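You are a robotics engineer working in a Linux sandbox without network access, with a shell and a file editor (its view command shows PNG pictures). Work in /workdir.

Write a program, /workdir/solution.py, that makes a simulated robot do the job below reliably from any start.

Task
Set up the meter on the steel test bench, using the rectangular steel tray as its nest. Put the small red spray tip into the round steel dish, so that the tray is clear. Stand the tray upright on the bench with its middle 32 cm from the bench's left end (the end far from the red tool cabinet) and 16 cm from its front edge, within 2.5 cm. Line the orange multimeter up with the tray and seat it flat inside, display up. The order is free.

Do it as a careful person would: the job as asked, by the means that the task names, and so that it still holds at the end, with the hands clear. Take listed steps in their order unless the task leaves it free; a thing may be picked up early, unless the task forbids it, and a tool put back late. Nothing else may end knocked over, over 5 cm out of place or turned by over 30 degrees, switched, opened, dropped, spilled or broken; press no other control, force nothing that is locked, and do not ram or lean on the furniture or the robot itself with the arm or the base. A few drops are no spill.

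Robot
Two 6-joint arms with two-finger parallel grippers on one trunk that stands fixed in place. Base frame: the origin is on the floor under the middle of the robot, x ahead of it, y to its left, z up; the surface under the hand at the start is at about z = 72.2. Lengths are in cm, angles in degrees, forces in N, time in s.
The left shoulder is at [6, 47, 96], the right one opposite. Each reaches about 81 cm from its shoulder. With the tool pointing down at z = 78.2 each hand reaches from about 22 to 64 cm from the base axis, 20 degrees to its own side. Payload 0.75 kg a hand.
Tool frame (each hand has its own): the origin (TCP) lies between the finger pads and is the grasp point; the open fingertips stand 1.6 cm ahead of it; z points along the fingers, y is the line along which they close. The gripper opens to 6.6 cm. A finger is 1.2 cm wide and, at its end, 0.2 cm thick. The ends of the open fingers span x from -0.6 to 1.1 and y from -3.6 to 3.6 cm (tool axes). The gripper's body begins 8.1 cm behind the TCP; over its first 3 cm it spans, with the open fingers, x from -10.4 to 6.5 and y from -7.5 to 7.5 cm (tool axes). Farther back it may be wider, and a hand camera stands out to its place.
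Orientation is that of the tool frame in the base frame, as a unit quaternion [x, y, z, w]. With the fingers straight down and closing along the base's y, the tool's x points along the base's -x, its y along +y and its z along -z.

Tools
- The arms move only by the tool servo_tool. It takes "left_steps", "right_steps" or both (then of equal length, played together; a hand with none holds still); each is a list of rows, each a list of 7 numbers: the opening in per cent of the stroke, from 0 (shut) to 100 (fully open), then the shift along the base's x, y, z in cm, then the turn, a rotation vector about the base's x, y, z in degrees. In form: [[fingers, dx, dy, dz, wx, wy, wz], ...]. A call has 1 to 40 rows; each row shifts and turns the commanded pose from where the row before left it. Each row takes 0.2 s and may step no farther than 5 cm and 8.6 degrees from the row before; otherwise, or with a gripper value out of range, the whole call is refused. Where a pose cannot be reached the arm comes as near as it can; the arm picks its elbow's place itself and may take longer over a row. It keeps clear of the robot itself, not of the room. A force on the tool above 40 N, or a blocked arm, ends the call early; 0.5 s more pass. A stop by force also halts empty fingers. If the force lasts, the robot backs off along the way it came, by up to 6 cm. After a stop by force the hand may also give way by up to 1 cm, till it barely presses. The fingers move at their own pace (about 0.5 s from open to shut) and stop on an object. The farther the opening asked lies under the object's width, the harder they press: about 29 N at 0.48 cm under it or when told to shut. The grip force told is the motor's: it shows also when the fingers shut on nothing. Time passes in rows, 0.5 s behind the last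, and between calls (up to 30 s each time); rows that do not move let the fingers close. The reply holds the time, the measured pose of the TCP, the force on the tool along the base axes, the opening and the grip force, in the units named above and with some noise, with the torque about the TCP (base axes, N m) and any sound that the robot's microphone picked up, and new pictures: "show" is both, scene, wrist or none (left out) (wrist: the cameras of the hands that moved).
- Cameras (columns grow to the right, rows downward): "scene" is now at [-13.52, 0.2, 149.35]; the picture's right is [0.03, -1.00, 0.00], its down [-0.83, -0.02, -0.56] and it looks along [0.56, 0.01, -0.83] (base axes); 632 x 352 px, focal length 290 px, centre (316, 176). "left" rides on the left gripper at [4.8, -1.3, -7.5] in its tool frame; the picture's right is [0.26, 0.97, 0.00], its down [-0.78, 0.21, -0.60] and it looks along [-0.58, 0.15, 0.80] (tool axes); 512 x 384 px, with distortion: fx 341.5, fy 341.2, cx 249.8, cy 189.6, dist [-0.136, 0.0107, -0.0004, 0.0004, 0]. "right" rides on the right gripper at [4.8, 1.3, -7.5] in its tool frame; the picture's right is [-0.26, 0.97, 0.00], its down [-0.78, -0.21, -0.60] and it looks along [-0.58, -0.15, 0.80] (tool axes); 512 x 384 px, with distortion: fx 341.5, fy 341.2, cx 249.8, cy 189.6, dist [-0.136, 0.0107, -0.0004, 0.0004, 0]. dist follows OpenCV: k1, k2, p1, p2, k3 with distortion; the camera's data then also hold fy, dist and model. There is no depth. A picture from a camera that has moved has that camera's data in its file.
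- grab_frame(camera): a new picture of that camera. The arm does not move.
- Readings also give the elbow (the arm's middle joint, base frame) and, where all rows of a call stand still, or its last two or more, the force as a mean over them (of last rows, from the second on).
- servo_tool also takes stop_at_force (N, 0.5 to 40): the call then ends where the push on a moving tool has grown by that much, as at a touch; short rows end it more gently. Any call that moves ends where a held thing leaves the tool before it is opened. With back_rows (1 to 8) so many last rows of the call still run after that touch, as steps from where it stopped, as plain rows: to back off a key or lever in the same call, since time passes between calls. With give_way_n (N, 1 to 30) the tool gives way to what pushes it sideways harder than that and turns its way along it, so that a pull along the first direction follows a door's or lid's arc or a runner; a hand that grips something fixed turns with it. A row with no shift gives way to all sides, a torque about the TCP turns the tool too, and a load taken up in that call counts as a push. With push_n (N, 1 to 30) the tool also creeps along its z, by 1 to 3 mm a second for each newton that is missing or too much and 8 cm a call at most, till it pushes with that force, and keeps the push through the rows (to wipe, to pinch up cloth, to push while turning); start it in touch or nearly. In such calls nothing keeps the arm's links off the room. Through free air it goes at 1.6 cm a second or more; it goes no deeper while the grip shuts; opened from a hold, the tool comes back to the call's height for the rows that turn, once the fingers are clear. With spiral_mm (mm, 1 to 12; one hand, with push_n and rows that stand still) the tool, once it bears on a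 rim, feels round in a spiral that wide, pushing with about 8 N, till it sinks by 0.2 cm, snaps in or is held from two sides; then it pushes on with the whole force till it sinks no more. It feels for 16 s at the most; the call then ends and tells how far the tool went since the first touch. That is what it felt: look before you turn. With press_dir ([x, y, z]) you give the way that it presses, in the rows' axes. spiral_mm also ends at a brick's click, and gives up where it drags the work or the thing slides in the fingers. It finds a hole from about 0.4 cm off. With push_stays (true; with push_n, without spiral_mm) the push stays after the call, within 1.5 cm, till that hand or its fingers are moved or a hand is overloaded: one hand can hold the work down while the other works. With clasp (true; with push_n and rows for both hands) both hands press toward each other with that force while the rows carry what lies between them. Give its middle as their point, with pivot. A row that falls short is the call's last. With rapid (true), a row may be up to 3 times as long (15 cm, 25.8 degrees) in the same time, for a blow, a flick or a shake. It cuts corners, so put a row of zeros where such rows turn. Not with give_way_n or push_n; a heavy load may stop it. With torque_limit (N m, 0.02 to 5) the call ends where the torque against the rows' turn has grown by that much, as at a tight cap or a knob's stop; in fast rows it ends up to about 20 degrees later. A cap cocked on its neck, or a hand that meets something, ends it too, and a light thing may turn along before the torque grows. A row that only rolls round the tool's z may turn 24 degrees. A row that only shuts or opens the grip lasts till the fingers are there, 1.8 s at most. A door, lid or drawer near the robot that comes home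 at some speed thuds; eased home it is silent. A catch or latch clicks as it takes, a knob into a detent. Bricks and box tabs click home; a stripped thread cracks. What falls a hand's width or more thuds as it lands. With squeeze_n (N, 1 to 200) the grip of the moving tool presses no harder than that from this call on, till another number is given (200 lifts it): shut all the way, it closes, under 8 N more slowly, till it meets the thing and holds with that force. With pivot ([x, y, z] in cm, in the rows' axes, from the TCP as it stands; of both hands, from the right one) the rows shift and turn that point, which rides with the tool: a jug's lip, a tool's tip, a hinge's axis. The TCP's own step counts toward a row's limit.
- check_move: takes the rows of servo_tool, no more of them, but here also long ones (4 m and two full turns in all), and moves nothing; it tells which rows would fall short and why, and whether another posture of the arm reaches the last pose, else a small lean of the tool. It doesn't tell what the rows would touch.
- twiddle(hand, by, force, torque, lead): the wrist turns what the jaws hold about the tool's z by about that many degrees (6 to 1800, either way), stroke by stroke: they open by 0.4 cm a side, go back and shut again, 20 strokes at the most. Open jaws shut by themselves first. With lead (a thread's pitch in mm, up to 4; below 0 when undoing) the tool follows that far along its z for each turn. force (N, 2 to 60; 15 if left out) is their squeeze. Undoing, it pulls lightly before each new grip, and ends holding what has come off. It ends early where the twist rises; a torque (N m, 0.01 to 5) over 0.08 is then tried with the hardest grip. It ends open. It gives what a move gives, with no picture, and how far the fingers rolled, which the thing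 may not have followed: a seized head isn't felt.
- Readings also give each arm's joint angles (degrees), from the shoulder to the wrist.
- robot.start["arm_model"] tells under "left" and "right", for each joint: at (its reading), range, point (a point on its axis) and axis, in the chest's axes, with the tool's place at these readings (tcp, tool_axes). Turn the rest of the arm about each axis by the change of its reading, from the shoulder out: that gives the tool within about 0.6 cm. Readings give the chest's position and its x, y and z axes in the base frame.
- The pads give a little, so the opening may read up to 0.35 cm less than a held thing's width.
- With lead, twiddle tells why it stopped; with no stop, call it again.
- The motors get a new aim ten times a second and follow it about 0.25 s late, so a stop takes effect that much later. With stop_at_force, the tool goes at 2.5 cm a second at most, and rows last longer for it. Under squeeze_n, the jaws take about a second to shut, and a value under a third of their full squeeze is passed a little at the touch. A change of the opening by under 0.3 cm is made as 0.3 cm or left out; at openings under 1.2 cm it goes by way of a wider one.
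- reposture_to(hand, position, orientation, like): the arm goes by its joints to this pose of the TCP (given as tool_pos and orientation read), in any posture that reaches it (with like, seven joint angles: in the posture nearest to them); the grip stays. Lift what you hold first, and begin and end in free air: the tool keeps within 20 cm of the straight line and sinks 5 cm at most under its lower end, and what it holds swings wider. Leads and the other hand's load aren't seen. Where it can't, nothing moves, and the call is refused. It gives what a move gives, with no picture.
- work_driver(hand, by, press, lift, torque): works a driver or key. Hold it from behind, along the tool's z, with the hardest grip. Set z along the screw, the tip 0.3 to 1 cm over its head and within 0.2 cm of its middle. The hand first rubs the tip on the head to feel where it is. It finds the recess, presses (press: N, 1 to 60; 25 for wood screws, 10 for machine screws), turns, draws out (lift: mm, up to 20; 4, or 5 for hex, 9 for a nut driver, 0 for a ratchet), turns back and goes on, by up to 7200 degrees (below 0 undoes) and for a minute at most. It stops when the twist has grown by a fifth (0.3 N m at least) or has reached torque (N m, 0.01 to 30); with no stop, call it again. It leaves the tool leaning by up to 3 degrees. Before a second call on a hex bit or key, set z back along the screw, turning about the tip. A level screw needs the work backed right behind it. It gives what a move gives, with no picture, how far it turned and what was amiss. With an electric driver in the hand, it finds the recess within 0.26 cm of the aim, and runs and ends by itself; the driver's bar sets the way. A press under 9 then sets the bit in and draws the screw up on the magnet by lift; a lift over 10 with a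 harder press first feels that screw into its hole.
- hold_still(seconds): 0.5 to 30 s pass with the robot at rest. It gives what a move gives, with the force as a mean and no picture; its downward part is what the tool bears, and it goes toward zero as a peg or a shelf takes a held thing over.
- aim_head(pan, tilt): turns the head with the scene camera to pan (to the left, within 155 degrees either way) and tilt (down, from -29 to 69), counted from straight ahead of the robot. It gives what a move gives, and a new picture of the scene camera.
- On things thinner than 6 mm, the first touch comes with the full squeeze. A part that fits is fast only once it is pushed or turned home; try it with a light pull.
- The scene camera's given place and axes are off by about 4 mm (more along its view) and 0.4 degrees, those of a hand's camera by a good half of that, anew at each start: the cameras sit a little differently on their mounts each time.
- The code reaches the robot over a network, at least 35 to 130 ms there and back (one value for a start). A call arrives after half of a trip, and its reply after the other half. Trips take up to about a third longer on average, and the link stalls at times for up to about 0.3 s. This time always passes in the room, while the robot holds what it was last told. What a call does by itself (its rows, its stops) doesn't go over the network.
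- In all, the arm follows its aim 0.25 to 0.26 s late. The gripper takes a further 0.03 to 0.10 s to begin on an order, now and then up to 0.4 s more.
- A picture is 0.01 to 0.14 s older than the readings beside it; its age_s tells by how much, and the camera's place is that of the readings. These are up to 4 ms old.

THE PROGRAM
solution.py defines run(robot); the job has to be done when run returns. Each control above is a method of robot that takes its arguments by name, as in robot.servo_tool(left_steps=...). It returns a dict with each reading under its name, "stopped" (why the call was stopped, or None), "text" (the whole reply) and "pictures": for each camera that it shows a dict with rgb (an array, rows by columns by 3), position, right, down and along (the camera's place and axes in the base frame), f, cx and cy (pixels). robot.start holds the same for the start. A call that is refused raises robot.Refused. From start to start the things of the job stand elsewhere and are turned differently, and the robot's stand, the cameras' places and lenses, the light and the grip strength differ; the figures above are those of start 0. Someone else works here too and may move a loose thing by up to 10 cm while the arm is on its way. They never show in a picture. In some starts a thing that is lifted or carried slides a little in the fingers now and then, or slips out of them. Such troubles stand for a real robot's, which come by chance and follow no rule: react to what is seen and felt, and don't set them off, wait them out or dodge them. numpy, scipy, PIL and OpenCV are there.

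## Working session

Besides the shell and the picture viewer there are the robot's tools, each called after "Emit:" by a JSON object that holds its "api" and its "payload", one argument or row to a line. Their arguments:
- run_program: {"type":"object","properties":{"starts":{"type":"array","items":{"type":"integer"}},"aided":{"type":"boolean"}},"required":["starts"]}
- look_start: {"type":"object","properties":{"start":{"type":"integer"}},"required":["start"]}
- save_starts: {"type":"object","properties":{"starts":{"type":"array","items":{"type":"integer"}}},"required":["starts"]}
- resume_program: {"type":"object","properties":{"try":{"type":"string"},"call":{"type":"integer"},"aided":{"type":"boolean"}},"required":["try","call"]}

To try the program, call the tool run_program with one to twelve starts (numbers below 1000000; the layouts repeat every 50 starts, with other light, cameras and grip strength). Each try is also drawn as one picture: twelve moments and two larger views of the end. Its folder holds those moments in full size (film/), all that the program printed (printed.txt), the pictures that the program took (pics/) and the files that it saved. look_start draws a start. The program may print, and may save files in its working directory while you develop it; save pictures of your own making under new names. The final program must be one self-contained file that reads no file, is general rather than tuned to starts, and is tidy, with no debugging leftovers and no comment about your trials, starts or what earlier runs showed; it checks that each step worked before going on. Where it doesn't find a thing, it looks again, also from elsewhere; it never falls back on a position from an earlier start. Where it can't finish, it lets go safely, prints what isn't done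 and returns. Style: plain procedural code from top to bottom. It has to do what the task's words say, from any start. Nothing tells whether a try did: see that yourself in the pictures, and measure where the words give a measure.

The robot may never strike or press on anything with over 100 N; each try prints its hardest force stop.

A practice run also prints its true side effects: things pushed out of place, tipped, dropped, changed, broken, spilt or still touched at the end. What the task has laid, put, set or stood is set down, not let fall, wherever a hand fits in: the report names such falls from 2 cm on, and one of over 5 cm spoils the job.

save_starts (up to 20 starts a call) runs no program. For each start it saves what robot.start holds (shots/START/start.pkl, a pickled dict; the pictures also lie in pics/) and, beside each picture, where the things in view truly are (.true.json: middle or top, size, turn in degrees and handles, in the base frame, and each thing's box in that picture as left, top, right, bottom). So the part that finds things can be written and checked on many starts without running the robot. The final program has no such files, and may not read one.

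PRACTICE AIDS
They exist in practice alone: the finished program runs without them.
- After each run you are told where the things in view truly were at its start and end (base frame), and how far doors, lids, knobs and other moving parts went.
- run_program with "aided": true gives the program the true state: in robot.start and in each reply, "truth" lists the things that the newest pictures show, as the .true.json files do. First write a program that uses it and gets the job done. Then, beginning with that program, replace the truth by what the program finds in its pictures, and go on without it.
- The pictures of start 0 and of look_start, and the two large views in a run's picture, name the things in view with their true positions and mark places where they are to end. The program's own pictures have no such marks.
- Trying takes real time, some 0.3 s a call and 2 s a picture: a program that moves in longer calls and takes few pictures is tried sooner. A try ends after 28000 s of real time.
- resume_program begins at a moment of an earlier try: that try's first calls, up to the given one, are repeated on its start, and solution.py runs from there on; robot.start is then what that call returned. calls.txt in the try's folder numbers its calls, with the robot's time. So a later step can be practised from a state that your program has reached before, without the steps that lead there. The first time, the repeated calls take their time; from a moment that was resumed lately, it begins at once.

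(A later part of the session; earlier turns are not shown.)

```bash
cd /workdir; cat src/b_arm.py
```

```text
# ---------------------------------------------------------------- the arms

HANDS = ("left", "right")
JOINTS = [0, 1, 3, 4, 5, 6]
SAG = np.array([0.0, 0.027, 0.009, 0.035, 0.023, 0.0])          # degrees for each cm of lever
FRICTION = np.array([0.14, 0.43, 0.26, 0.03, 0.15, 0.13])       # degrees, without load
STIFFNESS = np.array([230.0, 240.0, 510.0, 90.0, 200.0, 50.0])  # N cm for each degree
# What an arm's readings may be off by: its joints, its camera's place and axes, and a shift against the head camera.
OFFSETS = np.r_[1.0, 0.7, 0.7, 2.2, 2.2, 2.5, [0.2] * 3, [0.35] * 3, [0.7] * 3]
SLOTS = {"left": slice(0, 15), "right": slice(15, 30), "meter": slice(30, 33), "tray": slice(33, 36)}
OPENING = 6.6


def aim(toward, lean, roll=0.0):
    """Tool axes with the fingers leaning from straight down toward a heading."""
    n, lean = heading(toward), np.radians(lean)
    z = n * np.sin(lean) - UP * np.cos(lean)
    x = -n * np.cos(lean) - UP * np.sin(lean)
    return np.c_[x, np.cross(z, x), z] @ spin(UP * np.radians(roll))


def new_job(robot):
    """All that is known: the arms, the things, and one Kalman filter over their errors."""
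    start = robot.start
    job = {"robot": robot, "doubt": np.diag(np.r_[OFFSETS, OFFSETS, np.ones(6)] ** 2), "failed": []}
    job.update(dict.fromkeys(("bench", "goal", "meter", "tray", "likely tray", "dish", "tip")))
    chest, axes = np.array(start["chest position"]), np.array(start["chest axes"])
    for hand in HANDS:
        model = start["arm_model"][hand]
        job[hand] = {"at": np.radians(model["at"])[JOINTS], "range": np.radians(model["range"])[JOINTS],
                     "points": chest + np.array(model["point"])[JOINTS] @ axes,
                     "axes": unit(np.array(model["axis"])[JOINTS] @ axes),
                     "tcp": chest + np.array(model["tcp"]) @ axes,
                     "tool": Rot.from_matrix((np.array(model["tool_axes"]) @ axes).T).as_matrix(),
                     "error": np.zeros(15), "touch": np.zeros(3), "grip": 100.0}
    take(job, start)
    for hand in HANDS:
        relax(job[hand])
    return job


def forward(arm, q):
    """Tool place, tool axes, Jacobian and joint places at these joint angles."""
    turn, shift, axes, points = np.eye(3), np.zeros(3), [], []
    for axis, point, angle in zip(arm["axes"], arm["points"], q - arm["at"]):
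        axes.append(turn @ axis)
        points.append(turn @ point + shift)
        step = spin(axes[-1] * angle)
        turn, shift = step @ turn, step @ (shift - points[-1]) + points[-1]
    p, axes, points = turn @ arm["tcp"] + shift, np.array(axes), np.array(points)
    return p, turn @ arm["tool"], np.vstack([np.cross(axes, p - points).T, axes.T]), points


def inverse(arm, p, tool, q):
    """Joint angles near q for a pose."""
    scale = np.r_[1, 1, 1, 20, 20, 20]
    for _ in range(40):
        at, axes, jac, _ = forward(arm, q)
        miss = np.r_[p - at, spin_of(tool @ axes.T)] * scale
        if norm(miss) < 0.005:
            break
        jac = jac * scale[:, None]
        step = np.linalg.solve(jac.T @ jac + 0.5 * np.eye(6), jac.T @ miss)
        q = np.clip(q + step * min(1, 0.3 / np.abs(step).max()), *arm["range"].T)
    return q


def error_map(arm, q):
    """How an arm's offsets shift and turn its camera about the tool point (cm, degrees)."""
    _, tool, jac, _ = forward(arm, q)
    m = np.zeros((6, 15))
    m[:, :6] = jac * np.r_[[np.pi / 180] * 3, 1, 1, 1][:, None]
    m[:3, 6:9], m[3:, 9:12], m[:3, 12:] = tool, tool, np.eye(3)
    return m


def tool_error(arm, q):
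    e = error_map(arm, q) @ (arm["error"] * np.r_[[1] * 6, [0] * 6, [1] * 3])
    return e[:3], spin(np.radians(e[3:]))


def lead(arm, q):
    """The pose to command so that the soft joints come to rest at q and press with the arm's push."""
    p, tool, jac, points = forward(arm, q)
    sag = SAG * jac[2]
    load = np.cross(jac[3:].T, p + tool @ arm["touch"] - points) @ arm["push"] / STIFFNESS
    friction = FRICTION + 0.45 * np.abs(sag + 0.5 * load)
    return forward(arm, q + np.radians(sag + load + arm["slack"] * friction + arm["bias"]))[:2]


def relax(arm):
    """The arm's command is now the one that holds it where it is."""
    arm["slack"], arm["bias"], arm["push"] = np.zeros(6), np.zeros(6), np.zeros(3)
    arm["command"] = lead(arm, arm["q"])


def take(job, reply):
    """Notes a reply's readings, corrected by what is known of each arm's offsets."""
    fresh = reply is not job.get("reply")  # DEV
    job["reply"] = reply
    for hand in HANDS:
        arm = job[hand]
        arm["read"] = np.array(reply[hand + "_tool_pos"]), Rot.from_quat(reply[hand + "_orientation"]).as_matrix()
        arm["q"] = inverse(arm, *arm["read"], np.radians(reply[hand + "_joint angles"])[JOINTS])
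        shift, turn = tool_error(arm, arm["q"])
        arm["p"], arm["R"] = arm["read"][0] + shift, turn @ arm["read"][1]
        arm["width"] = reply[hand + "_gripper_width"]
    if fresh: LOG.append(dict(reply=reply, job=copy.deepcopy({k: v for k, v in job.items() if k not in ("robot", "reply", "clutter")})))  # DEV


def between(a, b, t):
    return a[0] + t * (b[0] - a[0]), spin(t * spin_of(b[1] @ a[1].T)) @ a[1]


def row_count(a, b, step, turn):
    return int(max(1, np.ceil(norm(b[0] - a[0]) / step), np.ceil(np.degrees(norm(spin_of(b[1] @ a[1].T))) / turn)))


def play(job, commands, show, rest, **options):
    """Sends a list of commanded poses for each hand. False if the robot stopped short."""
    rows = {hand: [] for hand in commands}
    for poses in zip(*commands.values()):
        n = max(row_count(job[hand]["command"], pose, 4.8, 8.4) for hand, pose in zip(commands, poses))
        for hand, pose in zip(commands, poses):
            p, tool = job[hand]["command"]
            row = np.r_[pose[0] - p, np.degrees(spin_of(pose[1] @ tool.T))] / n
            rows[hand] += [[job[hand]["grip"], *row.tolist()]] * n
            job[hand]["command"] = pose
    for hand in rows:
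        rows[hand] += [[job[hand]["grip"], 0, 0, 0, 0, 0, 0]] * rest
    total = max(map(len, rows.values()))
    for first in range(0, total, 40):
        steps = {hand + "_steps": part[first:first + 40] for hand, part in rows.items()}
        take(job, job["robot"].servo_tool(show=show if first + 40 >= total else "none", **steps, **options))
        if job["reply"]["stopped"]:
            print("Stopped:", job["reply"]["stopped"])
            for hand in commands:
                relax(job[hand])
            return False
    return True


def move(job, ways, step=3.5, show="none", rest=1, learn=0.6, **options):
    """Takes each hand through its list of poses, and learns from what it then misses the last one by."""
    legs = {hand: list(zip([(job[hand]["p"], job[hand]["R"])] + way, way)) for hand, way in ways.items()}
    counts = np.max([[row_count(a, b, step, min(6.5, 3 * step)) for a, b in way] for way in legs.values()], axis=0)
    commands, aims = {hand: [] for hand in ways}, {}
    for hand in ways:
        arm, q = job[hand], job[hand]["q"]
        for (a, b), n in zip(legs[hand], counts):
            for k in range(n):
                before, (p, tool) = q, between(a, b, (k + 1) / n)
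                for _ in range(2):
                    shift, turn = tool_error(arm, q)
                    q = inverse(arm, p - shift, turn.T @ tool, q)
                arm["slack"] = np.clip(arm["slack"] + np.degrees(q - before) / 0.1, -1, 1)
                commands[hand].append(lead(arm, q))
        aims[hand] = q
    if not play(job, commands, show, rest, **options):
        return False
    for hand in ways:
        miss = np.degrees(aims[hand] - job[hand]["q"]) * [0, 1, 1, 0, 1, 0]
        job[hand]["bias"] = np.clip(job[hand]["bias"] + learn * miss, -1.5, 1.5)
        job[hand]["miss"] = ways[hand][-1][0] - job[hand]["p"]  # DEV
    print("   #%d" % (len(LOG) - 1), *["%s %s %s F%d" % (h[0], job[h]["miss"], np.degrees(job[h]["q"][3:]).round(), norm(job["reply"][h + "_force"])) for h in ways])  # DEV
    return all(norm(way[-1][0] - job[hand]["p"]) < 2.5 for hand, way in ways.items())


def set_grip(job, hand, width):
    job[hand]["grip"] = 100 * width / OPENING
    return play(job, {hand: []}, "none", 4)


def travel(job, poses, show="none"):
    """Takes hands to these poses by a way that lies above everything on the bench."""
    def raised(p, tool):
        return np.r_[p[:2], max(p[2], BENCH_Z + 18)], tool

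    return move(job, {hand: [raised(job[hand]["p"], job[hand]["R"]), raised(*pose), pose] for hand, pose in poses.items()},
                step=4.2, show=show, rest=2, learn=0.3)


def hand_balls(width):
    """Balls [x, y, z, radius] in tool axes that cover a hand."""
    finger = [[0.2, 0.1, 1.2, 0.6], [0.3, 0.3, 0, 0.9], [0.5, 0.6, -1.7, 1.3], [0.7, 0.8, -3.8, 1.9], [0.5, 1.2, -6.5, 2.2]]
    body = [[0, y, -9.8, 2.4] for y in (-5.3, -2, 2, 5.3)]
    body += [[4.6, 0, -8.3, 1.9], [-4, 0, -13, 2.2], [-8, 0, -11.5, 3.0], [0, 0, -14, 3.5], [0, 0, -19, 3.5]]
    return np.array([[x, side * (width / 2 + y), z, r] for side in (-1, 1) for x, y, z, r in finger] + body)


def mask_balls(pic, points, radii):
    depth = (points - pic["position"]) @ pic["along"]
    for centre, radius, far in zip(np.round(project(pic, points)).astype(int), radii, depth):
        if far > 3:
            cv2.circle(pic["free"], centre.tolist(), int(radius * pic["f"] / far + 0.5), 0, -1)


def scene_picture(job):
    """The newest scene picture, with 1 in "free" where the robot does not hide the bench."""
    pic = job["reply"]["pictures"]["scene"]
    pic = dict(pic, free=np.ones(pic["rgb"].shape[:2], np.float32))
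    for arm in (job[hand] for hand in HANDS):
        balls, joints = hand_balls(arm["width"]), forward(arm, arm["q"])[3]
        mask_balls(pic, arm["p"] + balls[:, :3] @ arm["R"].T, balls[:, 3] + 0.4)
        mask_balls(pic, np.linspace(joints[[1, 2]], joints[[2, 4]], 10).reshape(-1, 3), [4.5] * 20)
    platform = np.array([[x, y, PLATFORM[2]] for x in (PLATFORM[0] + 0.8, -15) for y in (-60, 60)])
    cv2.fillConvexPoly(pic["free"], cv2.convexHull(project(pic, platform).astype(np.int32)), 0)
    return pic


def hand_picture(job, hand):
    """A hand's newest picture, its place corrected by the arm's offsets, with 0 in "free" where hands are."""
    arm, other, pic = job[hand], job[HANDS[hand == "left"]], job["reply"]["pictures"][hand]
    tcp, tool = arm["read"]
    free = np.ones(pic["rgb"].shape[:2], np.float32)
    finger = np.linspace([[-0.55, 0, 2.0], [1.0, 0, 1.9], [1.0, 0.4, 1.9], [-0.55, 0.4, 2.0]],
                         [[-2.3, 0, -5.5], [4.0, 0, -5.5], [4.0, 3.3, -5.5], [-2.3, 3.3, -5.5]], 9).reshape(-1, 3)
    for side in (-1, 1):
        points = tcp + (finger + [0, arm["width"] / 2 - 0.12, 0]) * [1, side, 1] @ tool.T
        cv2.fillConvexPoly(free, cv2.convexHull(project(pic, points).astype(np.int32)), 0)
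    e = error_map(arm, arm["q"]) @ arm["error"]
    turn = spin(np.radians(e[3:]))
    pic = dict(pic, free=free, position=tcp + e[:3] + turn @ (pic["position"] - tcp), pivot=tcp + e[:3],
               **{name: turn @ pic[name] for name in ("right", "down", "along")})
    balls = hand_balls(other["width"])
    mask_balls(pic, other["p"] + balls[:, :3] @ other["R"].T, balls[:, 3] + 0.3)
    return pic


def note(job, name, pose):
    """Takes a thing's pose from the head camera, unless that only confirms what is known more exactly."""
    known, slot = job[name], SLOTS[name]
    if name == "tray" and known is not None and norm(pose[:2] - known[:2]) < 0.6 and abs(wrap(pose[3] - known[3], 180)) < 4:
        job["doubt"][slot, slot] += np.diag([0.02, 0.02, 0.3])
        return
    job[name] = pose
    job["doubt"][slot], job["doubt"][:, slot] = 0, 0
    job["doubt"][slot, slot] = np.diag([0.1, 0.1, 0.6] if name == "meter" else [0.25, 0.15, 2.5])


def observe(job, hand, name, least_view=0.2):
    """Refines a thing's pose and an arm's offsets by that hand's picture. False if it does not show it there."""
    arm, known, pic = job[hand], job[name], hand_picture(job, hand)
    if name == "tray":
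        pic = without(pic, job["meter"], METER)
    effect = np.zeros((6, 6))
    effect[:3, :3], effect[:3, 5] = np.eye(3), np.radians(np.cross(UP, known[:3] - pic["pivot"]))
    effect[[3, 4, 5], [5, 3, 4]] = 1
    m = np.zeros((6, 36))
    m[:, SLOTS[hand]], m[[0, 1, 3], SLOTS[name]] = -effect @ error_map(arm, arm["q"]), np.eye(3)
    job["doubt"][SLOTS[hand], SLOTS[hand]] += np.diag((0.08 * OFFSETS) ** 2)
    expected = m @ job["doubt"] @ m.T + np.diag(np.square([0.08, 0.08, 0.08, 0.3, 0.25, 0.25]))
    spread = 1.2 * np.sqrt(np.diag(expected)) + [0.3, 0.3, 0.2, 1, 0.7, 0.7]
    fit = fit_meter(pic, known, spread, pic["pivot"]) if name == "meter" else fit_vessel(pic, TRAY, known, spread, pic["pivot"])
    miss, weight = fit["pose"] - known, np.linalg.inv(expected + fit["doubt"])
    print("   observe", hand, name, miss, "view %.2f found %.2f chi %.1f" % (fit["view"], fit["found"], miss @ weight @ miss), np.sqrt(np.diag(fit["doubt"])))  # DEV
    if fit["view"] < least_view or fit["found"] < 0.7 or miss @ weight @ miss > 45:
        return False
    gain = job["doubt"] @ m.T @ weight
    job["doubt"] = job["doubt"] - gain @ m @ job["doubt"]
    for key, slot in SLOTS.items():
        if key in HANDS:
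            job[key]["error"] += (gain @ miss)[slot]
        elif job[key] is not None:
            job[key][[0, 1, 3]] += (gain @ miss)[slot]
    take(job, job["reply"])
    return True
```

```bash
cd /workdir; cat src/c_plan.py; cat dev/sub.py; cat dev/rep.sh; cat dev/build.py; ls runs | tail -30
```

```text
# ---------------------------------------------------------------- planning

UPPER_ARM, FOREARM, HAND = 30.6, 30.0, 20.0
LEVELS = np.array([-0.6, 3.6, 4.3, 5.7, 9.0, 11.8, 30.0])
CLASP_HEIGHT, CLASP_LEAN = 3.1, 52
PUSH_HEIGHT = 2.6
GYRATION = 7.6  # how far out from its middle the meter rubs on the bench
SIDE = {"left": 1, "right": -1}
FINGERTIP = {hand: np.array([0.2, SIDE[hand] * OPENING / 2, 1.6]) for hand in HANDS}  # the lower one in a clasp
SHUT_TIP = np.array([0.2, 0, 1.6])
SHUT_EDGES = np.array([[x, side * y, z] for side in (-1, 1)
                       for x, y, z in ((-0.6, 0.2, 1.6), (1.1, 0.2, 1.6), (-1.05, 1.0, -0.5), (1.7, 1.0, -0.5))])
SLIDE, OVER_RIM = 0.6, 4.3  # heights at which things are carried


def ramp(value, easy, limit):
    """A cost: 0 while a value is easy, 1 at its limit, and more beyond."""
    return np.maximum((value - easy) / (limit - easy), 0) ** 2


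def room(job, **instead):
    """How far each place on the grid lies from whatever is at least as tall as each of the levels."""
    meter, tray, dish, tip = ({**job, **instead}[name] for name in ("meter", "tray", "dish", "tip"))
    heights = job["clutter"].copy()
    if tip is not None:
        heights[norm(GRID - tip, axis=-1) < 1.2] = LEVELS[1]
    if tray is not None:
        heights[np.abs(beyond(GRID, tray, TRAY) + 0.1) < 0.3] = LEVELS[1]
    if dish is not None:
        heights[np.abs(norm(GRID - dish[:2], axis=-1) - DISH[0] + 0.3) < 0.5] = LEVELS[2]
    if meter is not None:
        heights[beyond(GRID, meter, METER) < 0] = LEVELS[3]
    heights[GRID[..., 0] < PLATFORM[0]] = LEVELS[5]
    return np.dstack([cv2.distanceTransform(np.uint8(heights < level - 0.01), cv2.DIST_L2, 5) / 2 for level in LEVELS])


def clearance(space, points):
    cells = np.clip(np.round((points[..., :2] - GRID[0, 0]) * 2).astype(int), 0, np.array(GRID.shape[:2]) - 1)
    above = np.float32(np.maximum(points[..., 2:] - BENCH_Z - LEVELS, 0))
    return np.sqrt((space[cells[..., 0], cells[..., 1]] ** 2 + above ** 2).min(-1))


def hand_cost(job, hand, p, tool, space, width=OPENING, reach=(51, 58)):
    """How near poses bring an arm to its reach, to its joints' limits, to a straight wrist, or to other things."""
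    x, y, z = np.moveaxis(tool, -1, 0)
    out = p - HAND * z - job[hand]["points"][1]
    far, level, ahead = norm(out, axis=-1), norm(out[..., :2], axis=-1), unit(out * [1, 1, 0])
    dip = np.arccos(np.clip((far ** 2 + FOREARM ** 2 - UPPER_ARM ** 2) / (2 * far * FOREARM), -1, 1))
    dip = (dip - np.arctan2(out[..., 2], level))[..., None]
    forearm = ahead * np.cos(dip) - UP * np.sin(dip)
    hinge = unit(np.cross(forearm, z))
    twist, bend, roll = (np.degrees(np.arccos(np.clip((a * b).sum(-1), -1, 1)))
                         for a, b in ((hinge, np.cross(UP, ahead)), (forearm, z), (hinge, y)))
    balls = hand_balls(width)
    gaps = clearance(space, p[..., None, :] + balls[:, :3] @ np.swapaxes(tool, -1, -2)) - balls[:, 3]
    return (ramp(far, *reach) + ramp(level, 25, 14) + ramp(bend, 32, 13) + ramp(bend, 100, 122) + ramp(twist, 110, 160)
            + ramp(roll, 120, 165) + ramp(gaps, 0.5 + 0.6 * balls[:, 3], 0.15 * balls[:, 3]).max(-1))


def meter_room(poses, space):
    """How far the meter lies from other things at these poses."""
    return clearance(space + 9 * (LEVELS < 0), place(outline(METER[0], -METER[1], METER[1], 0, 2.0, 1.5)[0], poses)).min(-1)


def plan_view(job, hand, target, shared=False):
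    """The cost of a pose from which a hand's camera has a point in the middle of its picture, and that pose.
    If both hands share the view, each keeps to its own side of the point."""
    toward = bearing(target - job[hand]["points"][1])
    options = np.array([(turn, lean) for turn in (0, -20, 20, -40, 40) for lean in (0, 10, 20, 30)])
    tools = np.array([aim(toward + turn, lean) for turn, lean in options])
    places = target - tools @ [-10.5, 2.5 * SIDE[hand], 17.5]
    balls = hand_balls(OPENING)
    aside = SIDE[hand] * (places[:, None, 1] + tools[:, 1] @ balls[:, :3].T - target[1]) - balls[:, 3]
    costs = hand_cost(job, hand, places, tools, room(job)) + np.abs(options) @ [0.002, 0.005] + shared * ramp(aside.min(1), 4, 2)
    return costs.min(), (places[costs.argmin()], tools[costs.argmin()])


def raised(pose, height):
    return pose * [1, 1, 0, 1, 0, 0] + np.r_[0, 0, BENCH_Z + height, 0, 0, 0]


def aligned(pose, other):
    """The other pose, with that of its two headings which lies nearer to this one's."""
    return raised(other + np.round((pose - other) / 180) * [0, 0, 0, 180, 0, 0], 0)


def clasp_pose(pose, hand, toward, gap=0.0, lift=0.0):
    """The pose of a hand that heads this way with its lower fingertip at the middle of the meter's long side."""
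    outward = heading(pose[..., 3]) * SIDE[hand] * np.sign(heading(pose[..., 3])[..., 1:2])
    point = outward * (METER[0] + gap + 0.56 * np.abs(np.cross(outward, heading(toward))[..., 2:])) + UP * CLASP_HEIGHT
    point = point + np.cross(np.radians(pose[..., [4, 5, 3]]) * [1, 1, 0], point)
    tool = aim(toward, CLASP_LEAN, -90 * SIDE[hand])
    return pose[..., :3] + point + UP * lift - tool @ FINGERTIP[hand], tool


def plan_carry(job, starts, end, space):
    """For poses of the meter: the effort of lifting it between both hands and carrying it to an end pose, and the
    heading that each hand best keeps on the way. A stretched arm cannot squeeze within its force limit."""
    ends = aligned(starts, end)
    path = np.vstack([np.linspace(raised(starts, OVER_RIM), raised(ends, OVER_RIM), 3), [raised(ends, 1.4)]])
    effort, towards = 0, {}
    for hand in HANDS:
        options = wrap(end[3] - 90, 180) - 90 * SIDE[hand] + np.arange(-15, 16, 5)
        costs = [hand_cost(job, hand, *clasp_pose(starts, hand, toward, 0.5, 0.6), space, reach=(42, 48))
                 + hand_cost(job, hand, *clasp_pose(path, hand, toward), space, reach=(44, 56)).max(0)
                 + ramp(np.abs(wrap(toward - starts[:, 3], 180)), 6, 30) + ramp(abs(wrap(toward - end[3], 180)), 0, 30)
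                 for toward in options]
        effort, towards[hand] = effort + np.min(costs, axis=0) / 2, options[np.argmin(costs, axis=0)]
    return effort, towards


def seat_effort(job, starts):
    """How hard it is to seat the meter from these poses, once the tray is in its place."""
    return plan_carry(job, starts, job["goal"], room(job, meter=None, tip=None, tray=job["goal"]))[0]


def staging_place(job):
    """Where the meter is best taken from: beside the tray's place, within easy reach of both hands."""
    goal, space = job["goal"], room(job, meter=None, tip=None, tray=job["goal"])
    poses = np.array([goal - [back, aside, 0, 0, 0, 0] for back in range(-2, 11) for aside in np.arange(13, 21, 0.5)])
    costs = seat_effort(job, poses) + ramp(meter_room(poses, space), 3.5, 0.8) + 0.01 * norm(poses - goal, axis=1)
    return poses[costs.argmin()]


def push_path(meter, pushes):
    """How the meter slides and turns ahead of a push, and where the pushed point goes, from just short of it.
    Each push is the heading of a side, how far from its middle and how long."""
    side, along, length = pushes.T
    travel = np.linspace(0, length, 5)
    turn = travel * along / GYRATION ** 2
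    path = np.tile(raised(meter, 0), turn.shape + (1,))
    path[..., :3] -= (travel * np.sinc(turn / 2 / np.pi))[..., None] * heading(meter[3] + side + np.degrees(turn) / 2)
    path[..., 3] += np.degrees(turn)
    outward, half = heading(path[..., 3] + side), np.where(side % 180, METER[1], METER[0])
    points = path[..., :3] + outward * half[:, None] + np.cross(UP, outward) * along[:, None] + PUSH_HEIGHT * UP
    return path, np.vstack([points[:1] + 1.2 * outward[:1], points])


def pushing_edge(tool, forward):
    """From the tool point to the edge of the shut fingers that is foremost in a direction, level with their tip."""
    edges = SHUT_EDGES @ np.swapaxes(tool, -1, -2)
    weights = np.exp(20 * edges @ forward[..., None])
    return (edges * weights).sum(-2) / weights.sum(-2) * [1, 1, 0] + tool @ SHUT_TIP * UP


def push_options(job, meter, space):
    """The pushes that can be made on a meter at this pose: for each its cost, where it ends, and how a hand makes it."""
    pushes = np.array([(side, along * (2.7 if side % 180 else 5.1), length) for side in range(0, 360, 90)
                       for along in np.linspace(-1, 1, 7) for length in (1.5, 3, 4.5, 6, 8, 10)])
    path, points = push_path(meter, pushes)
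    stances = [(hand, turn, lean) for hand in HANDS for turn in (0, -40, 40, -80, 80) for lean in (0, 20, -20)]
    tools = np.array([[aim(meter[3] + side + 180 + turn, lean) for side in range(0, 360, 90)] for _, turn, lean in stances])
    tools = tools[:, pushes[:, 0].astype(int) // 90]
    edges = pushing_edge(tools, -heading(path[3, :, 3] + pushes[:, 0] + 4 * np.sign(pushes[:, 1])))
    costs = np.array([hand_cost(job, hand, points[[0, 5]] - edge, tool, space, 0).max(0) + abs(turn) / 400 + (lean < 0) / 10
                      for (hand, turn, lean), tool, edge in zip(stances, tools, edges)])
    for hand, point in job["failed"]:
        costs[[stance[0] == hand for stance in stances]] += 0.5 * (norm(points[0] - point, axis=1) < 2.5)
    gaps = meter_room(path, space)
    crowding = ramp(gaps[1:] + np.maximum(1.2 - gaps[0], 0), 2.2, 0.8).max(0)
    risks = np.maximum(costs.min(0), crowding) + ~on_bench(job["bench"], path[-1], 6)
    return [{"cost": 0.4 + 0.5 * risks[k], "end": path[-1, k], "push": pushes[k], "from": points[0, k], "hand": stances[best][0],
             "tool": tools[best, k], "edge": edges[best, k]} for k, best in enumerate(costs.argmin(0)) if risks[k] < 1]


def plan_push(job, target):
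    """The first of up to five pushes that bring the meter most cheaply to a target, or None if none does any good."""
    def outlook(plan):
        spent, _, pose = plan
        far = norm(pose[:2] - target[:2]) / 8 + abs(wrap(pose[3] - target[3], 180)) / 45
        return spent + 1.6 * far + 0.6 * np.tanh(2 * far)

    space, plans = room(job, meter=None), [(0, None, job["meter"])]
    best = plans[0]
    for _ in range(5):
        longer = [(spent + option["cost"], first or option, option["end"])
                  for spent, first, pose in plans for option in push_options(job, pose, space)]
        cells = {}
        for plan in sorted(longer, key=outlook):
            cells.setdefault(tuple(np.round((aligned(target, plan[2]) - target) / [5, 5, 1, 25, 1, 1])), plan)
        plans = [plan for plan in cells.values() if plan[0] + 0.4 < outlook(best)][:7]
        best = min([best, *cells.values()], key=outlook)
    return best[1]


def wall_pose(pose, wall, along, turn, lean, back=0.0):
    """A hand's pose with its fingers astride one of the tray's walls, or drawn back from there."""
    point = heading(wall) * TRAY + heading(wall + 90) * along + UP * 1.3
    tool = aim(pose[3] + wall + turn, lean)
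    return place(point[None], pose)[0] - tool @ [0.2, 0, 1.6 + back], tool


def plan_tray(job, end):
    """The hand and the grip on a wall by which the tray is best taken to this pose, or None."""
    grips = [(wall, along, turn, lean) for wall in range(0, 360, 90) for along in (0, -3, 3) for turn in (-90, 90)
             for lean in (0, 15, 30)]
    poses = [[wall_pose(pose, *grip) for grip in grips] for pose in np.linspace(job["tray"], end, 3)]
    places, tools = (np.array([[pose[k] for pose in row] for row in poses]) for k in (0, 1))
    awkward = np.array([0.002 * (wall % 180) + 0.04 * abs(along) + 0.005 * lean for wall, along, _, lean in grips])
    start, way = room(job, tray=None), room(job, tray=None, tip=None)
    costs = np.array([np.maximum(hand_cost(job, hand, places[0], tools[0], start, 4),
                                 hand_cost(job, hand, places, tools, way, 4).max(0)) + awkward for hand in HANDS])
    hand, k = np.unravel_index(costs.argmin(), costs.shape)
    print("   plan_tray", HANDS[hand], grips[k], costs.min())  # DEV
    return (HANDS[hand], grips[k]) if costs.min() < 2 else None


def pinch_pose(spot, toward, lean, back=0.0):
    """A hand's pose with its fingertips at the disc of a tip that lies on this spot, or drawn back from there."""
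    tool = aim(toward, lean)
    return spot + 0.65 * UP - tool @ (SHUT_TIP + [0.8 * np.sin(np.radians(lean)), 0, back]), tool


def plan_pinch(job, hand, spots, width, best_lean, space):
    """The cost, the spot, the heading and the lean of the best pinch at one of these spots."""
    toward = bearing(spots[0] - job[hand]["points"][1])
    options = [(spot, toward + turn, lean) for spot in spots for turn in range(-105, 106, 15) for lean in range(0, 46, 9)]
    costs = hand_cost(job, hand, *map(np.array, zip(*[pinch_pose(*option) for option in options])), space, width)
    costs += [0.05 * norm(spot - spots[0]) + 0.002 * abs(turned - toward) + 0.003 * lean + ramp(abs(lean - best_lean), 0, 45)
              for spot, turned, lean in options]
    return costs.min(), options[costs.argmin()]


def plan_drop(job, hand, best_lean):
    spots = at_height(job["dish"][:2], DISH_FLOOR + 0.4) + np.vstack([np.zeros(3), 2 * heading(np.arange(0, 360, 45))])
    return plan_pinch(job, hand, spots, 4.0, best_lean, room(job, tip=None))


def plan_tip(job, spot):
    """The hand, the opening and the pinch by which the tip is best picked up for the dish, or None."""
    plans, space = [], room(job, tip=None)
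    for hand in HANDS:
        reach, drop = plan_drop(job, hand, 15)
        for width in (5.4, 4.0):
            cost, pinch = plan_pinch(job, hand, [spot], width, drop[2], space)
            plans.append((reach + cost + 0.2 * (5.4 - width), hand, width, pinch))
    best = min(plans, key=lambda plan: plan[0])
    print("   plan_tip", best, plan_drop(job, best[1], best[3][2]))  # DEV
    return best[1:] if best[0] < 5 else None
def sub(f,a,b):
    s=open(f).read(); assert s.count(a)==1,(f,a,s.count(a)); open(f,'w').write(s.replace(a,b))
def func(f,name,new):
    import re
    s=open(f).read(); m=re.search(r'^def %s\(.*?(?=\n\n\n|\Z)'%name,s,re.S|re.M); assert m,name
    open(f,'w').write(s[:m.start()]+new.strip('\n')+s[m.end():] if new.strip() else s[:m.start()]+s[m.end():].lstrip('\n'))
A,B,C,D=['/workdir/src/%s.py'%n for n in ('a_see','b_arm','c_plan','d_job')]
#!/bin/bash
# compact report of the steps of runs
for d in "$@"; do echo "=== $d"; grep -E "^==|^   push|^   effort|plan_t|carry_meter|Stop|Not done" runs/$d/dev.txt | sed -E 's/np.float64//g; s/, 72.2//g; s/, -?0.0, -?0.0//g; s/goal \[[^]]*\]//; s/^   plan_tip.*/   tip/; s/^   plan_tray/   tray/; s/(carry_meter [^{]*).*/\1/; s/(push [a-z]* \[[^]]*\]).*/\1/; s/ dish \[[^]]*\]//; s/ tip\([^)]*\)//; s/(effort [0-9.]* [0-9.]*).*/\1/' | awk '/^== t/{printf "\n%s", substr($0,6); next}{printf " %s",$0}' | tr -s ' ' | cut -c1-260; echo; done
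import sys,re,glob
def source(dev=True,extra=None):
    s=''.join(open(f).read() for f in sorted(glob.glob('/workdir/src/[a-d]_*.py')))
    if extra: s+=open(extra).read()
    if not dev: s=''.join(l for l in s.splitlines(True) if '# DEV' not in l)
    return s
if __name__=='__main__':
    a=sys.argv[1:]
    s=source('final' not in a,next((x for x in a if x.endswith('.py')),None))
    compile(s,'solution.py','exec'); open('/workdir/solution.py','w').write(s); print(len(s.splitlines()),'lines')
023_start0
023_start1
023_start12
023_start17
023_start2
023_start26
023_start3
023_start4
023_start5
023_start6
024_start12
025_start0
025_start1
025_start12
025_start17
025_start4
025_start5
025_start6
025_start9
026_start0
026_start1
026_start18
026_start26
026_start28
026_start3
026_start4
026_start7
027_start26
028_start26
029_start26
```

```bash
cd /workdir; bash dev/rep.sh 026_start26 026_start0 026_start1 026_start7; cat dev/z15.py; cat dev/ex14.py
```

```text
=== 026_start26

4.4 [] meter [33.2, -17.6, 3.4] tray [36.8, 13.4, 89.7] tip [36.9, 13.6] tray(37.0 13.3 73.9 -90 0) meter(33.2 -18.1 75.0 3 0) effort 13.42 0.48 push right [180. 5.8 10. ] == done True
30.6 [] meter [42.2, -13.2, 57.4] tray [36.8, 13.4, 89.7] tip [36.9, 13.7] tray(37.0 13.3 73.9 -90 0) meter(42.3 -13.7 75.0 57 0) effort 4.39 0.48 push right [270. 2.7 10. ] == done True
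54.6 [] meter [32.7, -6.3, 62.1] tray [36.8, 13.4, 89.7] tip [36.9, 13.7] tray(37.0 13.3 73.9 -90 0) meter(32.7 -6.8 75.0 62 0) effort 2.05 0.48 push left [0. 1.93 8. ] == done True
78.9 [] meter [31.1, -13.0, 88.4] tray [36.8, 13.4, 89.7] tip [36.9, 13.7] tray(37.0 13.3 73.9 -90 0) meter(31.1 -13.5 75.0 88 0) effort 0.65 0.48 tray left (0, 0, -90, 0) 0.0 == done True
104.4 [] meter [31.1, -13.0, 88.4] tray [36.4, 5.1, 91.7] tip [36.5, 5.2] tray(36.6 5.0 73.9 -90 0) meter(31.1 -13.5 75.0 88 0) effort 0.65 0.48 tip == done True
136.9 [] meter [31.1, -13.0, 88.4] tray [36.4, 5.3, 90.8] tip [55.9, -9.2] tray(36.6 5.0 73.9 -90 0) meter(31.1 -13.5 75.0 88 0) effort 0.65 0.48 carry_meter [0.62] Stopped: stopped in row 8 (left hand): the arm was blocked (hand on something outside); the com
169.6 [] meter [30.7, -15.2, 98.1] tray [36.5, 5.3, 90.7] tip [55.9, -9.2] tray(36.6 5.0 73.9 -90 0) meter(30.8 -15.8 75.0 98 0) effort 0.93 0.48 push right [180. -1.93 4.5 ] == done True
201.0 [] meter [30.0, -10.0, 93.2] tray [36.5, 5.4, 90.2] tip [55.9, -9.2] tray(36.6 5.0 73.9 -90 0) meter(30.1 -10.5 75.0 93 0) tip == done True Stopped: stopped in row 5 (right hand): the force on the tool passed its limit at 40 N (the readings are from afte
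241.8 ['dish'] meter [30.2, -10.1, 93.1] tray [36.5, 5.4, 90.2] tip [34.7, 5.5] tray(36.6 5.0 73.9 -90 0) meter(30.1 -10.5 75.0 93 0) Not done: the dish was not found

=== 026_start0

4.3 [] meter [27.7, -6.3, 5.5] tray [38.9, 21.8, 90.4] tip [38.9, 22.0] tray(38.6 22.0 73.9 -90 0) meter(27.4 -6.4 75.0 5 0) effort 11.71 0.18 push right [270. 2.7 1.5] == done True
27.3 [] meter [27.6, -4.2, 8.4] tray [38.9, 21.8, 90.4] tip [38.9, 22.0] tray(38.6 22.0 73.9 -90 0) meter(27.2 -4.3 75.0 8 0) effort 11.27 0.18 push left [90. 2.7 8. ] == done True
55.9 [] meter [28.3, -13.1, 13.0] tray [38.9, 21.8, 90.4] tip [38.9, 22.0] tray(38.6 22.0 73.9 -90 0) meter(28.0 -13.3 75.0 13 0) effort 11.96 0.18 push right [270. 0. 8.] == done True
81.4 [] meter [26.4, -4.9, 12.2] tray [38.9, 21.8, 90.4] tip [38.9, 22.0] tray(38.6 22.0 73.9 -90 0) meter(26.1 -5.0 75.0 13 0) effort 11.13 0.18 push left [90. 2.7 8. ] == done True
110.1 [] meter [27.8, -13.8, 18.3] tray [38.9, 21.8, 90.4] tip [38.9, 22.0] tray(38.6 22.0 73.9 -90 0) meter(27.4 -14.0 75.0 18 0) effort 11.03 0.18 tray left (0, 0, -90, 0) 0.0 == done True
135.4 [] meter [27.8, -13.8, 18.3] tray [32.1, 9.9, 92.0] tip [32.2, 10.0] tray(32.0 10.1 73.9 -89 0) meter(27.4 -14.0 75.0 18 0) effort 11.03 0.18 push right [90. 2.7 4.5] == done True
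165.2 [] meter [28.7, -18.9, 22.0] tray [32.1, 9.9, 92.0] tip [32.2, 10.0] tray(32.0 10.1 73.9 -89 0) meter(28.3 -19.1 75.0 22 0) effort 12.01 0.18 push right [270. 0.9 4.5] == done True
194.3 [] meter [27.1, -14.1, 22.1] tray [32.1, 9.9, 92.0] tip [32.2, 10.0] tray(32.0 10.1 73.9 -89 0) meter(26.8 -14.3 75.0 23 0) effort 10.35 0.18 push right [270. -1.8 1.5] == done True
219.8 [] meter [26.4, -12.2, 21.7] tray [32.1, 9.9, 92.0] tip [32.2, 10.0] tray(32.0 10.1 73.9 -89 0) meter(26.0 -12.3 75.0 21 0) effort 10.14 0.18 tip == done True
252.3 [] meter [26.4, -12.2, 21.8] tray [32.3, 10.1, 90.4] tip [52.9, 4.7] tray(32.0 10.1 73.9 -89 0) meter(26.0 -12.3 75.0 21 0) effort 10.12 0.18 carry_meter [10.14] == done False
257.4 [] meter [26.4, -12.2, 21.7] tray [32.3, 10.1, 90.4] tip [52.9, 4.6] tray(32.0 10.1 73.9 -89 0) meter(26.0 -12.3 75.0 21 0) effort 10.16 0.18 carry_meter [10.17] == done False
262.5 [] meter [26.4, -12.2, 381.6] tray [32.3, 10.1, 90.4] tip [52.9, 4.7] tray(32.0 10.1 73.9 -89 0) meter(26.0 -12.3 75.0 21 0) effort 10.17 0.18 carry_meter [10.18] == done False
267.7 [] meter [26.4, -12.2, 21.8] tray [32.3, 10.1, 90.4] tip [52.9, 4.6] tray(32.0 10.1 73.9 -89 0) meter(26.0 -12.3 75.0 21 0) effort 10.14 0.18 carry_meter [10.15] == done False
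273.0 [] meter [26.4, -12.2, 21.7] tray [32.3, 10.1, 90.4] tip [52.9, 4.7] tray(32.0 10.1 73.9 -89 0) meter(26.0 -12.3 75.0 21 0) effort 10.14 0.18 carry_meter [10.16] == done False
278.1 [] meter [26.4, -12.2, 381.6] tray [32.3, 10.1, 90.4] tip [52.9, 4.6] tray(32.0 10.1 73.9 -89 0) meter(26.0 -12.3 75.0 21 0) Not done: the meter is not seated in the tray

=== 026_start1

4.3 [] meter [38.4, -12.3, 76.8] tray [47.2, 21.1, 90.0] tip [47.6, 21.3] tray(47.0 20.5 73.9 -90 0) meter(38.0 -13.0 75.0 77 0) effort 1.78 0.74 push right [180. 3.87 4.5 ] == done True
27.0 [] meter [38.9, -7.5, 95.4] tray [47.2, 21.1, 90.0] tip [47.5, 21.4] tray(47.0 20.5 73.9 -90 0) meter(38.5 -8.2 75.0 96 0) effort 0.93 0.74 tray left (0, 3, -90, 0) 0.13070864915764424 == done True
51.1 [] meter [38.9, -7.5, 95.4] tray [47.6, 6.3, 89.9] tip [47.9, 6.6] tray(47.4 5.9 73.9 -91 0) meter(38.5 -8.2 75.0 96 0) effort 0.93 0.74 tip == done True
83.4 [] meter [38.9, -7.5, 95.4] tray [47.7, 6.3, 89.2] tip [69.0, 15.3] tray(47.4 5.9 73.9 -91 0) meter(38.5 -8.2 75.0 96 0) effort 0.93 0.74 carry_meter [0.93] Stopped: stopped in row 5 (right hand): the force on the tool passed its limit at 40 N (the readin
135.2 [] meter [47.3, 6.5, 72.4, 87.1, 0.3, -0.1] tray [47.6, 6.5, 89.4] tip [69.0, 15.3] tray(47.3 5.8 73.9 -91 0) meter(47.0 5.8 75.4 87 0)

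=== 026_start7

4.6 [] meter [30.4, -3.1, 15.2] tray [45.2, 27.4, 89.7] tip [45.1, 27.5] tray(44.8 27.0 73.9 -90 0) meter(30.4 -3.6 75.0 16 0) effort 8.34 0.43 push left [90. 2.7 4.5] == done True
32.9 [] meter [31.3, -8.4, 18.8] tray [45.2, 27.4, 89.7] tip [45.1, 27.5] tray(44.8 27.0 73.9 -90 0) meter(31.4 -8.9 75.0 19 0) effort 8.00 0.43 push right [180. 5.8 10. ] == done True
57.8 [] meter [39.2, -1.2, 71.4] tray [45.2, 27.4, 89.7] tip [45.2, 27.5] tray(44.8 27.0 73.9 -90 0) meter(39.2 -1.7 75.0 72 0) effort 0.91 0.43 push left [0. 5.8 3. ] == done True
83.1 [] meter [38.6, -3.8, 84.0] tray [45.2, 27.4, 89.7] tip [45.1, 27.5] tray(44.8 27.0 73.9 -90 0) meter(38.7 -4.2 75.0 85 0) effort 0.54 0.43 tray left (0, 0, -90, 0) 0.0 == done True
107.0 [] meter [38.6, -3.8, 84.1] tray [37.7, 15.6, 89.6] tip [37.5, 15.8] tray(37.6 15.3 73.9 -89 0) meter(38.7 -4.2 75.0 85 0) effort 0.54 0.43 tip == done True
140.5 [] meter [38.6, -3.8, 84.1] tray [37.7, 15.7, 89.9] tip [65.8, 12.5] tray(37.6 15.3 73.9 -89 0) meter(38.7 -4.2 75.0 85 0) effort 0.54 0.43 carry_meter [0.53] Stopped: stopped in row 5 (right hand): the force on the tool passed its limit at 40 N (the rea
193.1 [] meter [37.5, 15.8, 72.4, 88.1, 0.3, -0.1] tray [37.7, 15.7, 90.1] tip [65.7, 12.5] tray(37.5 15.3 73.9 -89 0) meter(37.3 15.4 75.4 88 0)

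from x1 import *
for d in sys.argv[1:]:
    log=pickle.load(open('runs/%s/log.pkl'%d,'rb')); print(d)
    for k,e in enumerate(log[2:],2):
        J=e['job']; r=e['reply']; on=norm(J['left']['push'])+norm(J['right']['push'])>0
        if on:
            J['reply']=r
            print(k,*['%s F%s q%s ld%s %s'%(h[0],np.round(r[h+'_force']).astype(int),np.degrees(J[h]['q'][:3]).round(),(np.degrees(inverse(J[h],*J[h]['command'],J[h]['q'])-J[h]['q'])-SAG*forward(J[h],J[h]['q'])[2][2]).round(1)[:3],(J[h]['p']+J[h]['R']@FINGERTIP[h]).round(1)) for h in HANDS],'w%.2f'%between_fingertips(J)[1],dev_truth(J).split('meter')[-1],(r.get('stopped') or '')[8:30])
def restored(robot, run, k):
    job = copy.deepcopy(pickle.load(open("/workdir/runs/%s/log.pkl" % run, "rb"))[k]["job"])
    job["robot"] = robot; job["clutter"] = np.zeros(GRID.shape[:2], np.float32)
    take(job, robot.start)
    return job
def report(job,tag):
    r = job["reply"]
    print("R",tag,*["%s F%s q%s lead%s tip%s" % (h[0], np.round(r[h + "_force"]).astype(int), np.degrees(job[h]["q"][:3]).round(1), (np.degrees(inverse(job[h], *job[h]["command"], job[h]["q"]) - job[h]["q"]) - SAG * forward(job[h], job[h]["q"])[2][2]).round(1)[:3], (job[h]["p"] + job[h]["R"] @ FINGERTIP[h]).round(1)) for h in HANDS], "w %.2f" % between_fingertips(job)[1], dev_truth(job)[-32:])
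def work(robot):
    job = restored(robot, "026_start26", 58)
    hold = {"left": -89.2, "right": 90.8}; mark_hold(job, hold); report(job,"start")
    for k in range(6):
        home = raised(job["meter"], 0)
        ok = carry(job, hold, raised(home, OVER_RIM)); report(job,"lift")
        if not ok: break
        ok = carry(job, hold, raised(home + [0,4,0,0,0,0], OVER_RIM),look=False); report(job,"left")
        if not ok: break
        home[1] -= 1.5
        ok = set_down(job, hold, home) and squeeze(job) and squeeze(job); report(job,"down")
        if not ok: break
        job["meter"] = raised(job["meter"], 0); mark_hold(job, hold)
    print("end")
```

```bash
cd /workdir; grep -nE "hold|carry|lower_in|line_up|Stop|see_meter" runs/026_start1/dev.txt | tail -50 | cut -c1-260
```

```text
74:   carry_meter [0.93] {'left': np.float64(-80.82393708790993), 'right': np.float64(84.17606291209007)}
87:   hold [   0.16   -0.02    3.24 -179.94   -0.     -0.  ] width 10.35 [38.8  -7.67 72.2  95.45  0.    0.  ] tip(67.2 14.4 75.0 -43 0) tray(47.4 5.8 73.9 -91 0) meter(38.4 -8.3 75.1 96 1)
89:   carry [ 0.15 -0.15  0.01  1.1   0.    0.  ] width 10.35 tip(67.2 14.4 75.0 -43 0) tray(47.4 5.8 73.9 -91 0) meter(39.2 -9.5 79.3 97 2)
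90:   see_meter [39.52 -8.97 76.61 97.1  -1.77  0.2 ] 0.4846153846153846 1.0 [0.11 0.11 0.1  0.51 0.47 0.7 ]
91:   see_meter [39.43 -9.1  76.62 97.27 -2.05  0.46] 0.4230769230769231 0.8727272727272727 [0.18 0.22 0.18 0.81 0.92 1.  ]
92:   hold [   0.22    0.13    3.16 -180.48    0.     -0.  ] width 10.35 [39.51 -9.   76.59 97.09 -1.8   0.18] tip(67.2 14.4 75.0 -43 0) tray(47.4 5.8 73.9 -91 0) meter(39.2 -9.5 79.3 97 2)
94:   carry [ 0.11  0.11  0.07 -2.68 -1.8   0.18] width 10.34 tip(67.2 14.4 75.0 -43 0) tray(47.4 5.8 73.9 -91 0) meter(41.3 -5.6 79.4 92 1)
96:   carry [ 0.12  0.33  0.02 -2.   -1.8   0.18] width 10.31 tip(67.2 14.4 75.0 -43 0) tray(47.4 5.8 73.9 -91 0) meter(43.4 -1.5 79.3 91 5)
98:   carry [ 0.06  0.34  0.1  -3.77 -1.8   0.18] width 10.32 tip(67.2 14.4 75.0 -43 0) tray(47.4 5.8 73.9 -91 0) meter(45.4 2.3 79.2 86 3)
100:   carry [-0.    0.28  0.11 -2.97 -1.8   0.18] width 10.36 tip(67.2 14.4 75.0 -43 0) tray(47.4 5.8 73.9 -91 0) meter(47.4 6.1 79.2 85 5)
101:   see_meter [47.54  6.51 76.32 84.97 -4.58  2.02] 0.45384615384615384 1.0 [0.11 0.13 0.1  0.39 0.66 0.58]
102:   see_meter [47.49  6.52 76.43 84.9  -4.5   2.3 ] 0.5 0.9384615384615385 [0.11 0.17 0.14 0.52 0.63 0.59]
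103:   hold [   0.3     0.38    3.4  -179.17    0.     -0.  ] width 10.36 [47.51  6.54 76.37 84.87 -4.43  2.18] tip(67.2 14.4 75.0 -43 0) tray(47.4 5.8 73.9 -91 0) meter(47.4 6.1 79.2 85 5)
106:   see_meter [47.51  6.5  76.31 84.96 -4.59  2.08] 0.45384615384615384 1.0 [0.11 0.13 0.1  0.39 0.66 0.58]
107:   see_meter [47.42  6.56 76.43 84.88 -4.45  2.41] 0.5 0.9384615384615385 [0.11 0.17 0.14 0.52 0.64 0.59]
108:   hold [   0.31    0.38    3.38 -179.32    0.     -0.  ] width 10.31 [47.45  6.56 76.38 84.84 -4.39  2.3 ] tip(67.2 14.4 75.0 -43 0) tray(47.4 5.8 73.9 -91 0) meter(47.4 6.1 79.2 85 5)
109:   line_up 0.06 0.20 [-0.2   0.06  4.18 -4.43 -4.39  2.3 ]
111:   carry [ 0.03  0.23  0.03  0.04 -4.39  2.3 ] width 10.26 tip(67.2 14.4 75.0 -43 0) tray(47.4 5.8 73.9 -91 0) meter(47.6 6.3 79.3 90 7)
112:   see_meter [47.66  6.63 76.46 89.65 -5.95  3.12] 0.46153846153846156 1.0 [0.11 0.12 0.1  0.41 0.59 0.61]
113:   see_meter [47.59  6.66 76.57 89.58 -5.96  3.43] 0.46153846153846156 0.9666666666666667 [0.14 0.21 0.18 0.61 0.78 0.66]
114:   hold [   0.37    0.42    3.41 -179.54    0.     -0.  ] width 10.26 [47.62  6.68 76.51 89.53 -5.84  3.3 ] tip(67.2 14.4 75.0 -43 0) tray(47.4 5.8 73.9 -91 0) meter(47.6 6.3 79.3 90 7)
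117:   see_meter [47.66  6.64 76.45 89.69 -5.96  3.13] 0.46153846153846156 1.0 [0.11 0.12 0.1  0.41 0.59 0.61]
118:   see_meter [47.58  6.66 76.57 89.56 -5.98  3.48] 0.46153846153846156 0.9666666666666667 [0.14 0.22 0.18 0.62 0.79 0.66]
119:   hold [   0.37    0.42    3.41 -179.56    0.     -0.  ] width 10.26 [47.62  6.69 76.51 89.53 -5.85  3.34] tip(67.2 14.4 75.0 -43 0) tray(47.4 5.8 73.9 -91 0) meter(47.6 6.3 79.3 90 7)
120:   line_up 0.19 0.04 [-0.04  0.19  4.31  0.25 -5.85  3.34]
122:   carry [ 0.11 -0.2   0.13 -2.35 -5.85  3.34] width 10.33 tip(67.2 14.4 75.0 -43 0) tray(47.4 5.8 73.9 -91 0) meter(47.7 6.0 77.2 87 5)
123:   see_meter [47.79  6.72 74.38 87.32  2.27  3.95] 0.45384615384615384 1.0 [0.12 0.14 0.13 0.48 0.57 0.58]
124:   see_meter [47.69  6.43 74.66 86.74  0.86  3.7 ] 0.47692307692307695 0.7580645161290323 [0.18 0.24 0.19 0.79 1.   1.12]
125:   hold [   0.37    0.05    3.38 -179.6    -0.     -0.  ] width 10.33 [47.77  6.67 74.45 86.97  2.01  3.76] tip(67.2 14.4 75.0 -43 0) tray(47.4 5.8 73.9 -91 0) meter(47.7 6.0 77.2 87 5)
126:   lower_in tilt [7.86 0.42]
127:Stopped: stopped in row 5 (right hand): the force on the tool passed its limit at 40 N (the readings are from after the stop); the commanded pose is now the measured one
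128:   carry [-0.53 -0.88 -1.16 -2.52  2.01  3.76] width 10.42 tip(67.2 14.4 75.0 -43 0) tray(47.3 5.8 73.9 -91 0) meter(47.0 5.8 75.4 87 0)
130:   carry [-1.31 -0.73  0.02  0.68  2.01  3.76] width 7.47 tip(67.2 14.4 75.0 -43 0) tray(47.3 5.8 73.9 -91 0) meter(47.0 5.8 75.4 87 0)
141:   see_meter [47.33  6.54 72.38 87.13  0.32 -0.08] 1.0 0.8769230769230769 [0.17 0.17 0.2  0.5  1.53 1.52]
```

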